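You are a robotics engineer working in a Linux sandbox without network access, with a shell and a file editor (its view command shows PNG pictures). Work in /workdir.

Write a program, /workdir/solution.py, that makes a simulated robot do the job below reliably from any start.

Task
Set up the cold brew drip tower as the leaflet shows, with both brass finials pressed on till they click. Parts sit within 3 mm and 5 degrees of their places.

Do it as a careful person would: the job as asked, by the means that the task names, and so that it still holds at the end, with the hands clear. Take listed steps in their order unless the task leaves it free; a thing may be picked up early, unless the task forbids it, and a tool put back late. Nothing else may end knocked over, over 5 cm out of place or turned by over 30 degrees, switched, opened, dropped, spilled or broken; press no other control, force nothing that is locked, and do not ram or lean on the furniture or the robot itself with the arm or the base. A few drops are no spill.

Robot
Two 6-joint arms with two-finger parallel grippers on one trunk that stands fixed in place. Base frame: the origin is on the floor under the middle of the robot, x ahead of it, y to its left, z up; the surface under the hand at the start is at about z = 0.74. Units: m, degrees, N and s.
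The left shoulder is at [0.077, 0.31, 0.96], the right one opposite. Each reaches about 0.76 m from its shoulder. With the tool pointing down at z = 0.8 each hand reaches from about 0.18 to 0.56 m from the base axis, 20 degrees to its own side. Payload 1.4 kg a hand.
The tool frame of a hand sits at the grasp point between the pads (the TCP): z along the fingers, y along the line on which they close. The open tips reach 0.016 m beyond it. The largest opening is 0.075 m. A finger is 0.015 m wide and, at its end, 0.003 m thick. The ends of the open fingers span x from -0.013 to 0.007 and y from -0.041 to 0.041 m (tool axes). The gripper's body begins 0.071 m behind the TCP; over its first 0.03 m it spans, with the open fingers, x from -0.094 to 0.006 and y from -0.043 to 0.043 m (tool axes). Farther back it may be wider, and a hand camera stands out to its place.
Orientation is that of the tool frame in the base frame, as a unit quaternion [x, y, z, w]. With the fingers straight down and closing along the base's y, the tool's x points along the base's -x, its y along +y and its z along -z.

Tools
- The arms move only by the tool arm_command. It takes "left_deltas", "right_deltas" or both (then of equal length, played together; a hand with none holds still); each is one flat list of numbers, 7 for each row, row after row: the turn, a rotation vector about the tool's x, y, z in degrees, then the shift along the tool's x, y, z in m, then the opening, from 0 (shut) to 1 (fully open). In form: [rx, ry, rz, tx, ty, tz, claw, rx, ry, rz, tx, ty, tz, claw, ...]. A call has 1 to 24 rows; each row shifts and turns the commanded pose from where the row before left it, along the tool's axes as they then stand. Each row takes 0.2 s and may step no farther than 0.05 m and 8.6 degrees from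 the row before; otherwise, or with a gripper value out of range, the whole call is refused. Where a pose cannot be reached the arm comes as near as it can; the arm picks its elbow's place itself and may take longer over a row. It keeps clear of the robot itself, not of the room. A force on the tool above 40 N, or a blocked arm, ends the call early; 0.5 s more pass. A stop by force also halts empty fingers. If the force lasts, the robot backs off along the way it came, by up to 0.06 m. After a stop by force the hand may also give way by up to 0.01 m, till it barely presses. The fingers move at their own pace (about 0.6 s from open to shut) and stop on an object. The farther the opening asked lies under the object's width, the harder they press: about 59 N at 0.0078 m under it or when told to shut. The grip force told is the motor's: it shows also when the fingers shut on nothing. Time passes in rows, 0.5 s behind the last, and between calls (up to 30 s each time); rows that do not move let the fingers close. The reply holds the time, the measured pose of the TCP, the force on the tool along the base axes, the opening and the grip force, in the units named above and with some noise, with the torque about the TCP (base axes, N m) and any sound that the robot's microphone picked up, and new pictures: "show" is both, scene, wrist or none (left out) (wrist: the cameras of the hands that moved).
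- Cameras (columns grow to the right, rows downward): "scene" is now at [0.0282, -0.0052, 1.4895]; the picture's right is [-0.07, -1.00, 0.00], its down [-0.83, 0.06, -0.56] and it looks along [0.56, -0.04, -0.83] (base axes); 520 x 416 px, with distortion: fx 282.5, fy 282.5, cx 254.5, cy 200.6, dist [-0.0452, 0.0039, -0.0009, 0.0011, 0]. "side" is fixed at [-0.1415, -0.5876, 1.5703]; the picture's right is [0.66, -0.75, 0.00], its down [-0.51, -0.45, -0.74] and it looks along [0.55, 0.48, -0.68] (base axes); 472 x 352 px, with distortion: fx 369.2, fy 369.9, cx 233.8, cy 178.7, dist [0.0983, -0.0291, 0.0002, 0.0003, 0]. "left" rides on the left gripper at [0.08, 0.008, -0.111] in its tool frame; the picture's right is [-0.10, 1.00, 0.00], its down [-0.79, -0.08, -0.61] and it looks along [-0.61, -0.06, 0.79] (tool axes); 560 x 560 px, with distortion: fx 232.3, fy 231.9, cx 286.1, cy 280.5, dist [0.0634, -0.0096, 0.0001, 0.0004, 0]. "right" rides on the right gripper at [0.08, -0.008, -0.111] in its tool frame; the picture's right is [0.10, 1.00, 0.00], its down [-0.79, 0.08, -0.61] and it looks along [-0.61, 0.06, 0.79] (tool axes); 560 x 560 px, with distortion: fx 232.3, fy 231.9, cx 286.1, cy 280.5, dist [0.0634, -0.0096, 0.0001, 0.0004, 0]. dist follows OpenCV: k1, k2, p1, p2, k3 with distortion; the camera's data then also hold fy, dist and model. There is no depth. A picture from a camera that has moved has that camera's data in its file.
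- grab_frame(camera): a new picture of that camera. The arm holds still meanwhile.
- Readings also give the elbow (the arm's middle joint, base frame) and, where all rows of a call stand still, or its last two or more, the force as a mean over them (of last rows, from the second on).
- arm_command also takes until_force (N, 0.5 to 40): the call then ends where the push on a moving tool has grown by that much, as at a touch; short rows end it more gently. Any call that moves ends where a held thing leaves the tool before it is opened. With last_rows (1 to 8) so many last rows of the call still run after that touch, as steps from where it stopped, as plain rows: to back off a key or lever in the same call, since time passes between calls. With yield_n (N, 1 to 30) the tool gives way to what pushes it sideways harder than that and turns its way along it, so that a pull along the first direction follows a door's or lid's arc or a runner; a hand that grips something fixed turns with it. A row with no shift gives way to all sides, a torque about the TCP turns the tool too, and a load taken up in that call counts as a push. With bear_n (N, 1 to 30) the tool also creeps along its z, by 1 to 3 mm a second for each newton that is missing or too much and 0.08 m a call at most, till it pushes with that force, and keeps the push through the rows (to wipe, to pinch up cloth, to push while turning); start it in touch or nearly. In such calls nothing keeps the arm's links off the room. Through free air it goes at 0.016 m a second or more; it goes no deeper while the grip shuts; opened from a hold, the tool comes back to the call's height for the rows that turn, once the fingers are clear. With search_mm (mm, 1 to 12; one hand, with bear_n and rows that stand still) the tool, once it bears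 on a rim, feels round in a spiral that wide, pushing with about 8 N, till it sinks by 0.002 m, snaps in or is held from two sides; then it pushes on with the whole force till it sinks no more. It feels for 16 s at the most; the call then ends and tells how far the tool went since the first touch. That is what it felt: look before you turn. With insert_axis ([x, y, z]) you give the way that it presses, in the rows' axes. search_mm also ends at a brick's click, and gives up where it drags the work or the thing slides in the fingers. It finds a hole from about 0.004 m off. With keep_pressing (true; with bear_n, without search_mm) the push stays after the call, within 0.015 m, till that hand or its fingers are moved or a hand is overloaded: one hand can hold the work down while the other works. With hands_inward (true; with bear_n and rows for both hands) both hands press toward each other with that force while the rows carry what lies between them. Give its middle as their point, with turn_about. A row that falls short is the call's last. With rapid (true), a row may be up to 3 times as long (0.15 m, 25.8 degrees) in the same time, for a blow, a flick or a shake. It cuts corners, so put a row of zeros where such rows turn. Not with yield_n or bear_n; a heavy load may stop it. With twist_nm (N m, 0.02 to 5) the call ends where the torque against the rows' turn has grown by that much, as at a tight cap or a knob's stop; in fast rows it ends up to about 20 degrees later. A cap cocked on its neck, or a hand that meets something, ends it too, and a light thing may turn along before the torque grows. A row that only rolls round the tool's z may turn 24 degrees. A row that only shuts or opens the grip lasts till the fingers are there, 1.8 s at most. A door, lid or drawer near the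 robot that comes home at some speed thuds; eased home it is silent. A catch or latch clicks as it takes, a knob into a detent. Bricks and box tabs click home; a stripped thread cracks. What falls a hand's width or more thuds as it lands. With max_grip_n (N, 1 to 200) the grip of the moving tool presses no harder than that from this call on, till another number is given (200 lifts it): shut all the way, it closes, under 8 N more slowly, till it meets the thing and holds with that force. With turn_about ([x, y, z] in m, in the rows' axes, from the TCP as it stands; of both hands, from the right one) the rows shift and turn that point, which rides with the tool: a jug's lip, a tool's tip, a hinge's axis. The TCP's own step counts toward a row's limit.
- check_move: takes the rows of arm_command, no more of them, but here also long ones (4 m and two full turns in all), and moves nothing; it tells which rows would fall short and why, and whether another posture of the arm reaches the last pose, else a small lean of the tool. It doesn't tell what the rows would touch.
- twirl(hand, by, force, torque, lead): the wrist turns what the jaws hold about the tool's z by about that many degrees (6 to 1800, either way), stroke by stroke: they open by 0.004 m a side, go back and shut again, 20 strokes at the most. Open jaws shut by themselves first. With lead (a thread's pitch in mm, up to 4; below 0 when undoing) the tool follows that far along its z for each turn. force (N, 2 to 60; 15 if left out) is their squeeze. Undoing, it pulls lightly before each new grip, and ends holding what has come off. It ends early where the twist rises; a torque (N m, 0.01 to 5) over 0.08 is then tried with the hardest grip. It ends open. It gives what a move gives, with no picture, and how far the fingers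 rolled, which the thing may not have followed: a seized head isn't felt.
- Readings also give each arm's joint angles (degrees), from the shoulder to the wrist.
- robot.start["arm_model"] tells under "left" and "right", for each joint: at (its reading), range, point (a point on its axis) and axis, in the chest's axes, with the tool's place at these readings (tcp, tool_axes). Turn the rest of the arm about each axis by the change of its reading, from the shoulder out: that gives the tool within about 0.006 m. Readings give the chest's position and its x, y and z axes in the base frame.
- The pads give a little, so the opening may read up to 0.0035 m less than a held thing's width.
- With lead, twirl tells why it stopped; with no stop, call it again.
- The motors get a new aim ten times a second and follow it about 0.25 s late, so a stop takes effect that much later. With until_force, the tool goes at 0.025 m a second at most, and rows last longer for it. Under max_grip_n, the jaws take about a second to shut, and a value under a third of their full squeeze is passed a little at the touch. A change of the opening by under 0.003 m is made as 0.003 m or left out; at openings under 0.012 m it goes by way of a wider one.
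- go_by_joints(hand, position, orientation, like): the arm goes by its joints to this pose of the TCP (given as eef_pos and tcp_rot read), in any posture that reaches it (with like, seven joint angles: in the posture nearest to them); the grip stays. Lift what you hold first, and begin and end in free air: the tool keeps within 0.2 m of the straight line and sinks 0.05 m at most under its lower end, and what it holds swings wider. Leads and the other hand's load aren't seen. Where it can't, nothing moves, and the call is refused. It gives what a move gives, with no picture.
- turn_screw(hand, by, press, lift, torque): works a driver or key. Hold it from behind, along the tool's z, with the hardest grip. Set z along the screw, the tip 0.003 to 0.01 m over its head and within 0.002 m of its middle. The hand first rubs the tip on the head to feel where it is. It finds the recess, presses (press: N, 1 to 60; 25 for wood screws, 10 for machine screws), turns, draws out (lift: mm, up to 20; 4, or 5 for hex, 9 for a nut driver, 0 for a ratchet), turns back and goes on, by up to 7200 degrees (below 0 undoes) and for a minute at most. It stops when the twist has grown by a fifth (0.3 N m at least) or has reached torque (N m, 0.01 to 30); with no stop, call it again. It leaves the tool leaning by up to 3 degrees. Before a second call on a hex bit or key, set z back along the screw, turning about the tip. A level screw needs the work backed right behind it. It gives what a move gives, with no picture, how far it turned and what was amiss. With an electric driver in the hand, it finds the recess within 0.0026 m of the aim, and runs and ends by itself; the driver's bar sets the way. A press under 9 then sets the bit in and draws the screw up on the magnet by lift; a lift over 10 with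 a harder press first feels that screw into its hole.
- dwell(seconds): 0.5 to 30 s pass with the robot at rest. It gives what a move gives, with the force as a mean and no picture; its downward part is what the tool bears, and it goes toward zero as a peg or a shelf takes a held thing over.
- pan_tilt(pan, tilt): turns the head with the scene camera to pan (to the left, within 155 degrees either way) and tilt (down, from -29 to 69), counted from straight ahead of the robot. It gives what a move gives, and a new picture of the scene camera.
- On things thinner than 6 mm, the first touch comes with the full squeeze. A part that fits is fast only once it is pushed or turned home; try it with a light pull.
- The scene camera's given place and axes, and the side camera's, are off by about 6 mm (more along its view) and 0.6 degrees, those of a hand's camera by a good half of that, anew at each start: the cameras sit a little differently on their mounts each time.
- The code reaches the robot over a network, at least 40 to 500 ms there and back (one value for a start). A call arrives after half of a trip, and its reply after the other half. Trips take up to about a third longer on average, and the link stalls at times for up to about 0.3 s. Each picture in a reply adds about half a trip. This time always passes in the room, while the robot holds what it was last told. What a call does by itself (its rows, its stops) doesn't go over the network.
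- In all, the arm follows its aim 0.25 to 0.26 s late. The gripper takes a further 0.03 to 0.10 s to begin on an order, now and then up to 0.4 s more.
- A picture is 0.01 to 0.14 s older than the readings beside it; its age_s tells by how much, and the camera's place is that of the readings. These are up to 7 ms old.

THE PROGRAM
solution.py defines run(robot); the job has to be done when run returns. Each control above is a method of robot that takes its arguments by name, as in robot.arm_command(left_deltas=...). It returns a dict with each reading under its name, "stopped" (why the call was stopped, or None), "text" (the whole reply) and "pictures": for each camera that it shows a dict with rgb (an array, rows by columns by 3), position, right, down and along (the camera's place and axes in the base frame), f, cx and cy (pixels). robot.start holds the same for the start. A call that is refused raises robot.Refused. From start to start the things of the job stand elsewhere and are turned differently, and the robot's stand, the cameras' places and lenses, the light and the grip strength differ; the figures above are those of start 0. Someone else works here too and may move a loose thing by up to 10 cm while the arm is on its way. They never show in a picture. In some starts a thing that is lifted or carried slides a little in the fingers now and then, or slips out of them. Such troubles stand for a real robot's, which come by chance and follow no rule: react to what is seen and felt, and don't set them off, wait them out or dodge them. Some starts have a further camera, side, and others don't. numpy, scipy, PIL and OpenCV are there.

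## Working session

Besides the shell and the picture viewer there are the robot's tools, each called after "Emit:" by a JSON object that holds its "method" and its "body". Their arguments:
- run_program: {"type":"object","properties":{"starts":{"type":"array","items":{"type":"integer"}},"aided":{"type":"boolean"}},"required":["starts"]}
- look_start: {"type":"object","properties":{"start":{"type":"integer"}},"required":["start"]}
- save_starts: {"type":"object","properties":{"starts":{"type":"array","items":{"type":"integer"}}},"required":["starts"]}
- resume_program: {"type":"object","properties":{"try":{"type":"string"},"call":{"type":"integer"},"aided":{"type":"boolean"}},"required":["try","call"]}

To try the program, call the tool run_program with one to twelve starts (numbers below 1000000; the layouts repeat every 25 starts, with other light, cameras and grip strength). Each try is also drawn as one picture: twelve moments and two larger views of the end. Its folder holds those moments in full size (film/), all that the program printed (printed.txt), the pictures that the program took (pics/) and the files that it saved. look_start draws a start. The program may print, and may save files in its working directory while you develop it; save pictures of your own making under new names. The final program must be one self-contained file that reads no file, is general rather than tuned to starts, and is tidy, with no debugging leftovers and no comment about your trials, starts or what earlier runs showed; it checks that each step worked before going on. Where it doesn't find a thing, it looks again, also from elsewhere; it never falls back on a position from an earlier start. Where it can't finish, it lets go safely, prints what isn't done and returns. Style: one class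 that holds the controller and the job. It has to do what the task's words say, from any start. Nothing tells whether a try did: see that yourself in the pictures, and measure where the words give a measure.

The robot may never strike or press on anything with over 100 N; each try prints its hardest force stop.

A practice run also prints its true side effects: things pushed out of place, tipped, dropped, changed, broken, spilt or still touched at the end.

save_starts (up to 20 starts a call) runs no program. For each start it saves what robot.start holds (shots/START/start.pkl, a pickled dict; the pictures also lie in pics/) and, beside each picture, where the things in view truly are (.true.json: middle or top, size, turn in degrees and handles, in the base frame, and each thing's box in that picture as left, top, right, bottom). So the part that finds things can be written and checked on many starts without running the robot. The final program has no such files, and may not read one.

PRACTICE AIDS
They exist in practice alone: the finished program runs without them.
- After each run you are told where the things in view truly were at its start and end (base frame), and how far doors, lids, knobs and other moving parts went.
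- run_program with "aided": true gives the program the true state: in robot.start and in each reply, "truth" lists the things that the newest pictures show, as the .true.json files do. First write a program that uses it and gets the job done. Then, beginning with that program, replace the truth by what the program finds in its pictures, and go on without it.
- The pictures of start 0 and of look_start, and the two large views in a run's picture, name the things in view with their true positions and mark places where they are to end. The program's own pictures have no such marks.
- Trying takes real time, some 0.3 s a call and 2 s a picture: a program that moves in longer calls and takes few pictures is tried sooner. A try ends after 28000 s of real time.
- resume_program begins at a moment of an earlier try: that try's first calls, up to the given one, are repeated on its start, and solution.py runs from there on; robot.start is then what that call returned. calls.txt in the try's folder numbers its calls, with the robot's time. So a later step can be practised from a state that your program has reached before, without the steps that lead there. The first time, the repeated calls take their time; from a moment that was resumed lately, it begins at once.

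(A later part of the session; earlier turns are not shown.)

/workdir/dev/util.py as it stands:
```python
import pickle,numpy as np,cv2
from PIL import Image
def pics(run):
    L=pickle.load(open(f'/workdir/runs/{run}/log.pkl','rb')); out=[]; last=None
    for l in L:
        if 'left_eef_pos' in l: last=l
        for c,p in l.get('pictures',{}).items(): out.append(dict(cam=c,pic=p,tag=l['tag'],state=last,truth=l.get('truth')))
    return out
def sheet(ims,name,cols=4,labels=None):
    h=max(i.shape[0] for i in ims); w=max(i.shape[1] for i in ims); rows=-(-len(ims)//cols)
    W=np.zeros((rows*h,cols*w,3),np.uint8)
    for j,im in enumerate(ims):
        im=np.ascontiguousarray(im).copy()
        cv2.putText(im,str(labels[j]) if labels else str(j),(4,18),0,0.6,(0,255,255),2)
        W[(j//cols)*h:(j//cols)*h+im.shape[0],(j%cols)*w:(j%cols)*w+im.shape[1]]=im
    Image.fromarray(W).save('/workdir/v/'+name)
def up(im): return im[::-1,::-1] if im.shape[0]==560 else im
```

```bash
cd /workdir; for d in runs/01[2-6]*; do echo == $d; grep -v '^ *$' $d/printed.txt | cut -c1-220 | tail -5; done
```

```text
== runs/012_start0
  #127 t221.0 right {} F [-2.6, -0.3, 0.8] open 13.3 grip 59.1 stop None []
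 #129 look r scene 0.72 dhand -0.4 0.9 -0.4 filter 8 m 0.84/115 slid 0.6 0.1 -1.1 0.2 -0.9 -0.2 cpu 0.1
 #132 look r scene 0.40 dhand 0.0 0.0 0.0 filter 8 m 0.89/114 slid -0.0 -0.0 -0.0 0.0 0.0 0.0 at -0.8 -6.5 197.4 tilt -0.4 1.6 | true mid -1 -8 foot 196 tilt 2 cpu 1.0
TROUBLE the table does not look as it did
cpu 30 calls 134
== runs/012_start1
 #196 look l scene 0.76 dhand -0.2 -0.3 -0.3 plate 4 m 0.91/434 cpu 0.6
  #198 t342.2 left {} F [-3.2, 0.1, 2.6] open 66.9 grip 57.4 stop None []
 #200 look l scene 0.67 dhand 0.2 1.1 -0.8 plate 4 m 0.92/389 slid -3.8 -0.8 1.9 -0.8 -7.8 -0.1 cpu 0.1
TROUBLE no clear way for the left hand
cpu 39 calls 202
== runs/012_start2
 #305 look r scene 0.79 dhand -0.6 -0.3 -0.3 water chamber 9 m 0.62/191 slid -0.7 -0.1 0.5 0.0 -0.3 -0.0 at -0.0 1.1 223.6 tilt -0.1 -0.1 | true mid 0 0 foot 222 tilt 1 cpu 0.1
  #306 t556.2 right {'until_force': 15} F [2.2, 1.4, 5.8] open 57.5 grip 55.0 stop None []
 #307 look r scene 0.80 dhand -9.9 -1.3 1.1 water chamber 9 m 0.66/165 slid -0.1 -0.0 0.0 -0.1 -0.2 0.1 at 3.6 4.4 223.8 tilt -4.4 -2.0 | true mid 8 3 foot 222 tilt 2 cpu 0.7
TROUBLE the water chamber does not go onto its seat
cpu 46 calls 309
== runs/012_start22
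 #317 look r scene 0.75 dhand 0.2 0.4 0.3 lid 10 m 0.71/75 slid 0.5 -0.0 -0.1 -0.1 -1.3 0.1 at 0.2 1.2 317.5 tilt -0.8 -0.9 | true mid -1 1 foot 318 tilt 1 cpu 0.1
  #318 t530.1 right {} F [4.4, 3.5, 2.9] open 40.3 grip 0.0 stop None []
 #320 look r scene 0.77 dhand -0.7 0.3 1.3 lid 10 m 0.81/87 at -1.4 -0.0 316.9 tilt 0.0 -0.0 | true mid -1 1 foot 316 tilt 0 cpu 0.1
DONE
cpu 49 calls 321
== runs/012_start3
 #122 look r scene 0.83 dhand -0.6 0.6 -0.2 grounds chamber 7 m 0.77/115 slid -0.5 0.0 0.6 -0.0 -0.2 0.0 at 1.1 0.4 121.9 tilt -0.3 -0.1 | true mid 3 2 foot 121 tilt 1 cpu 0.1
  #123 t211.3 right {} F [-3.4, -1.5, -0.6] open 75.0 grip 0.0 stop None []
 #125 look r scene 0.77 dhand 0.5 0.2 -0.2 grounds chamber 7 m 0.24/125 at 0.0 0.0 121.0 tilt 0.0 0.0 | true mid 7 3 foot 125 tilt 32 cpu 0.1
TROUBLE the grounds chamber is not where it should be
cpu 27 calls 127
```

```bash
cd /workdir; short() { grep -v '^ *$' $1 | sed -E 's/ cpu [0-9.]+$//; s/ stop None//; s/\[\]//; s/'"'"'until_force'"'"'/uf/; s/ look//; s/scene /s/; s/ grip [0-9.]+//; s/ chamber//' | cut -c1-200; }; short runs/012_start0/printed.txt | awk '/PLAN.*long pillar/{p=1} p' | head -62
```

```text
PLAN #37 t67.6 long pillar 1 left pitch 45 h 85 end 0 az -4->-47 cost 0.8
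 #40 l s0.88 dhand -0.9 1.7 -0.7 long pillar 1 m 0.86/179
 #42 l s0.89 dhand 0.8 -0.2 -0.5 long pillar 1 m 0.90/217
  #44 t84.8 left {} F [-1.1, 0.0, 0.1] open 22.7 
 #46 l s0.88 dhand -0.2 -0.1 -0.5 long pillar 1 m 0.85/148 slid 0.1 -0.0 0.3 -0.4 0.0 0.4
 #49 l s0.75 dhand -0.3 4.5 -1.1 long pillar 1 m 0.75/149 slid 0.4 -0.0 -0.4 0.1 -0.3 -0.1 at -0.3 -69.1 52.0 tilt -0.2 -0.6 | true mid 0 -70 foot 52 tilt 1
 #51 l s0.76 dhand 0.2 -0.1 0.0 long pillar 1 m 0.73/149 slid 0.3 0.0 -0.3 0.0 -0.3 -0.0 at 0.6 -75.0 40.9 tilt -0.3 0.4 | true mid 1 -75 foot 41 tilt 0
  #52 t101.1 left {uf: 15} F [-1.1, 1.3, -0.1] open 22.7 
 #53 l s0.73 dhand 0.5 -0.5 -0.0 long pillar 1 m 0.74/151 slid 0.2 0.0 -0.2 -0.0 -0.1 0.0 at 0.1 -75.0 32.0 tilt -0.0 0.2 | true mid 1 -75 foot 32 tilt 0
  #54 t103.5 left {uf: 15} F [-1.6, 2.0, 0.3] open 22.7 
 #55 l s0.69 dhand 0.9 -0.3 -0.0 long pillar 1 m 0.69/149 slid 0.1 0.0 -0.1 0.0 -0.4 -0.0 at 0.4 -76.1 22.3 tilt 0.1 0.1 | true mid 1 -76 foot 23 tilt 0
  #56 t105.8 left {} F [2.0, -0.6, -0.6] open 45.5 
 #58 l s0.73 dhand -1.7 0.4 -0.7 long pillar 1 m 0.73/188 at -0.3 -75.3 21.9 tilt -0.1 0.0 | true mid 0 -75 foot 22 tilt 0
PLAN #58 t107.5 long pillar 0 left pitch 45 h 85 end 0 az 3->-33 cost 0.8
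 #60 l s0.89 dhand 0.3 0.2 0.2 long pillar 0 m 0.85/180
 #62 l s0.89 dhand 0.6 0.0 0.1 long pillar 0 m 0.88/215
  #64 t121.8 left {} F [-3.7, -0.9, 0.4] open 22.3 
 #66 l s0.90 dhand -0.2 -1.2 -0.7 long pillar 0 m 0.80/144 slid -0.3 -0.0 0.5 -0.4 0.1 0.4
  #68 t130.3 left {} F [0.7, 0.4, 1.2] open 22.7 
 #69 l s0.77 dhand -0.9 1.5 -0.5 long pillar 0 m 0.76/146 slid 0.1 -0.0 -0.3 0.2 0.1 -0.2 at -2.5 77.8 54.2 tilt 0.4 -0.3 | true mid -2 77 foot 54 tilt 0
 #71 l s0.75 dhand 0.0 0.1 -0.3 long pillar 0 m 0.78/147 slid 0.0 0.1 0.1 0.0 -0.1 -0.0 at -0.3 75.5 40.4 tilt 0.1 -0.1 | true mid -0 75 foot 40 tilt 0
  #72 t135.4 left {uf: 15} F [-0.9, 1.2, 0.7] open 22.5 
 #73 l s0.77 dhand 0.1 -0.7 -0.4 long pillar 0 m 0.78/145 slid 0.0 -0.1 -0.0 -0.0 0.2 0.0 at -0.2 75.2 30.4 tilt 0.2 -0.3 | true mid -0 74 foot 30 tilt 0
  #74 t137.1 left {uf: 15} F [0.6, -0.1, 1.4] open 22.5 
 #75 l s0.78 dhand -0.6 -0.1 -0.0 long pillar 0 m 0.74/147 slid 0.2 0.0 -0.3 0.1 -0.7 -0.1 at 0.2 74.8 23.1 tilt -0.8 0.4 | true mid -0 75 foot 23 tilt 0
  #76 t138.7 left {} F [-2.4, 1.1, 1.0] open 45.5 
 #78 l s0.79 dhand -0.3 -0.0 -0.4 long pillar 0 m 0.78/185 at 0.1 74.8 22.0 tilt -0.1 -0.1 | true mid -0 74 foot 22 tilt 0
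PLAN #78 t140.3 plate 5 left pitch 30 h 6 end 1 az -3->-0 cost 4.6
 #80 l s0.80 dhand 0.7 -0.4 -0.1 plate 5 m 0.79/446
 #82 l s0.79 dhand 0.6 -1.2 0.1 plate 5 m 0.78/442
  #84 t151.9 left {} F [-1.9, -0.6, 4.4] open 66.4 
 #86 l s0.78 dhand -0.8 -1.5 -0.8 plate 5 m 0.80/401 slid -0.9 -0.3 0.7 -0.5 -0.4 -0.8
 #89 l s0.77 dhand -1.5 0.2 -0.4 plate 5 m 0.85/403 slid -0.1 -0.1 0.3 0.0 -0.1 0.0 at -2.7 3.4 177.8 tilt -0.7 -0.3 yaw -0.1 | true mid -3 4 foot 178 tilt 0
 #91 l s0.76 dhand -1.2 -0.5 0.4 plate 5 m 0.85/404 slid 0.1 -0.0 -0.1 -0.0 0.0 -0.0 at -1.3 -0.6 164.9 tilt -0.0 -0.1 yaw -0.1 | true mid -1 -0 foot 165 tilt 1
  #92 t165.8 left {uf: 15} F [1.0, -0.1, 1.2] open 66.4 
 #93 l s0.76 dhand 0.6 -0.7 0.1 plate 5 m 0.83/403 slid 0.1 0.0 -0.1 -0.1 0.0 -0.0 at -0.8 -1.3 154.6 tilt 0.3 -0.1 yaw -0.2 | true mid 0 -1 foot 154 tilt 1
  #94 t168.0 left {uf: 15} F [-1.4, 1.0, -0.2] open 66.4 
 #95 l s0.76 dhand -0.2 -0.5 0.2 plate 5 m 0.81/373 slid 0.0 0.0 -0.0 0.0 0.0 0.0 at -0.8 -0.9 137.8 tilt -0.1 0.3 yaw 0.1 | true mid 0 0 foot 137 tilt 1
  #96 t169.6 left {} F [-2.8, 1.5, -0.2] open 75.1 
 #98 l s0.78 dhand -0.1 0.3 -0.5 plate 5 m 0.84/417 at -1.0 -0.7 136.8 tilt -0.3 -0.1 yaw 0.2 | true mid 0 0 foot 137 tilt 0
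PLAN #98 t171.0 grounds 7 right pitch 40 h 50 end 0 az 14->38 cost 0.4
 #101 r s0.71 dhand -0.8 -0.7 -0.2 grounds 7 m 0.57/162
 #103 r s0.72 dhand 0.9 0.3 -0.1 grounds 7 m 0.65/181
  #105 t187.4 right {} F [1.3, 0.0, 0.0] open 57.8 
 #107 r s0.73 dhand -0.2 -0.0 -0.3 grounds 7 m 0.68/146 slid -0.5 -0.1 0.5 -0.3 0.5 0.3
 #110 r s0.69 dhand -0.8 1.9 -0.0 grounds 7 m 0.73/147 slid 0.4 0.1 -0.4 0.0 0.1 -0.0 at -1.9 -1.6 166.7 tilt -0.1 0.9 | true mid -2 -2 foot 166 tilt 1
 #112 r s0.69 dhand 0.1 -0.2 -0.2 grounds 7 m 0.68/145 slid -0.1 0.2 0.2 -0.0 -0.1 0.0 at -0.5 0.9 151.9 tilt 0.2 0.0 | true mid 0 0 foot 151 tilt 1
  #113 t200.8 right {uf: 15} F [-0.2, 0.0, 1.0] open 57.8 
 #114 r s0.69 dhand -1.3 0.2 0.4 grounds 7 m 0.66/144 slid -0.8 0.2 1.0 -0.0 -0.3 0.0 at 1.2 2.6 143.0 tilt -0.3 -0.4 | true mid 1 1 foot 142 tilt 1
  #115 t203.1 right {uf: 15} F [-0.7, 0.1, 1.4] open 57.8 
 #116 r s0.68 dhand -0.6 0.7 -0.1 grounds 7 m 0.77/105 slid 1.2 -0.1 -1.5 0.0 0.4 -0.0 at -2.5 -0.3 122.6 tilt 0.2 0.0 | true mid -1 -0 foot 122 tilt 1
  #117 t204.3 right {uf: 15} F [-3.4, -3.2, -0.6] open 57.8 
 #118 r s0.65 dhand -0.1 -0.6 -0.4 grounds 7 m 0.75/106 slid -0.2 -0.1 0.1 0.0 -0.1 -0.0 at 0.1 0.8 121.9 tilt -0.3 -0.1 | true mid 2 1 foot 121 tilt 1
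  #119 t205.9 right {} F [-3.2, -1.8, -0.1] open 74.9 
 #121 r s0.65 dhand 3.5 1.1 -0.2 grounds 7 m 0.67/128 at -1.4 1.1 121.0 tilt 0.1 0.1 | true mid 4 2 foot 124 tilt 14
PLAN #121 t207.6 filter 8 right pitch 40 h 71 end 0 az 0->38 cost 2.1
 #123 r s0.70 dhand -0.5 3.0 -0.5 filter 8 m 0.84/114
 #125 r s0.74 dhand 0.6 0.5 -0.2 filter 8 m 0.85/124
  #127 t221.0 right {} F [-2.6, -0.3, 0.8] open 13.3 
 #129 r s0.72 dhand -0.4 0.9 -0.4 filter 8 m 0.84/115 slid 0.6 0.1 -1.1 0.2 -0.9 -0.2
 #132 r s0.40 dhand 0.0 0.0 0.0 filter 8 m 0.89/114 slid -0.0 -0.0 -0.0 0.0 0.0 0.0 at -0.8 -6.5 197.4 tilt -0.4 1.6 | true mid -1 -8 foot 196 tilt 2
TROUBLE the table does not as it did
```

```bash
cd /workdir; ls; ls dev; cat dev/mk.sh; wc dev/main.py dev/job.py dev/hook.py dev/lg.py
```

```text
__pycache__
dev
pics
runs
shots
solution.py
start0
v
base.py
bundle.py
cal0.py
cal1.pkl
cal1.py
cal2.pkl
cal3.py
cal4.py
cal5.py
e1.py
e2.py
e3.py
e4.py
errfit.py
hook.py
job.py
kin.py
lg.py
main.py
mk.sh
resume.txt
shapes.py
sol.py
t_plan.py
util.py
vis.py
#!/bin/bash
cd /workdir; cat dev/main.py dev/job.py > dev/sol.py
if [ "$1" = final ]; then cp dev/sol.py solution.py; else cat dev/sol.py dev/hook.py > solution.py; fi
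python3 -m py_compile solution.py
  648  4469 31740 dev/main.py
  518  2929 25857 dev/job.py
   75   558  5206 dev/hook.py
   52   234  2978 dev/lg.py
 1293  8190 65781 total
```

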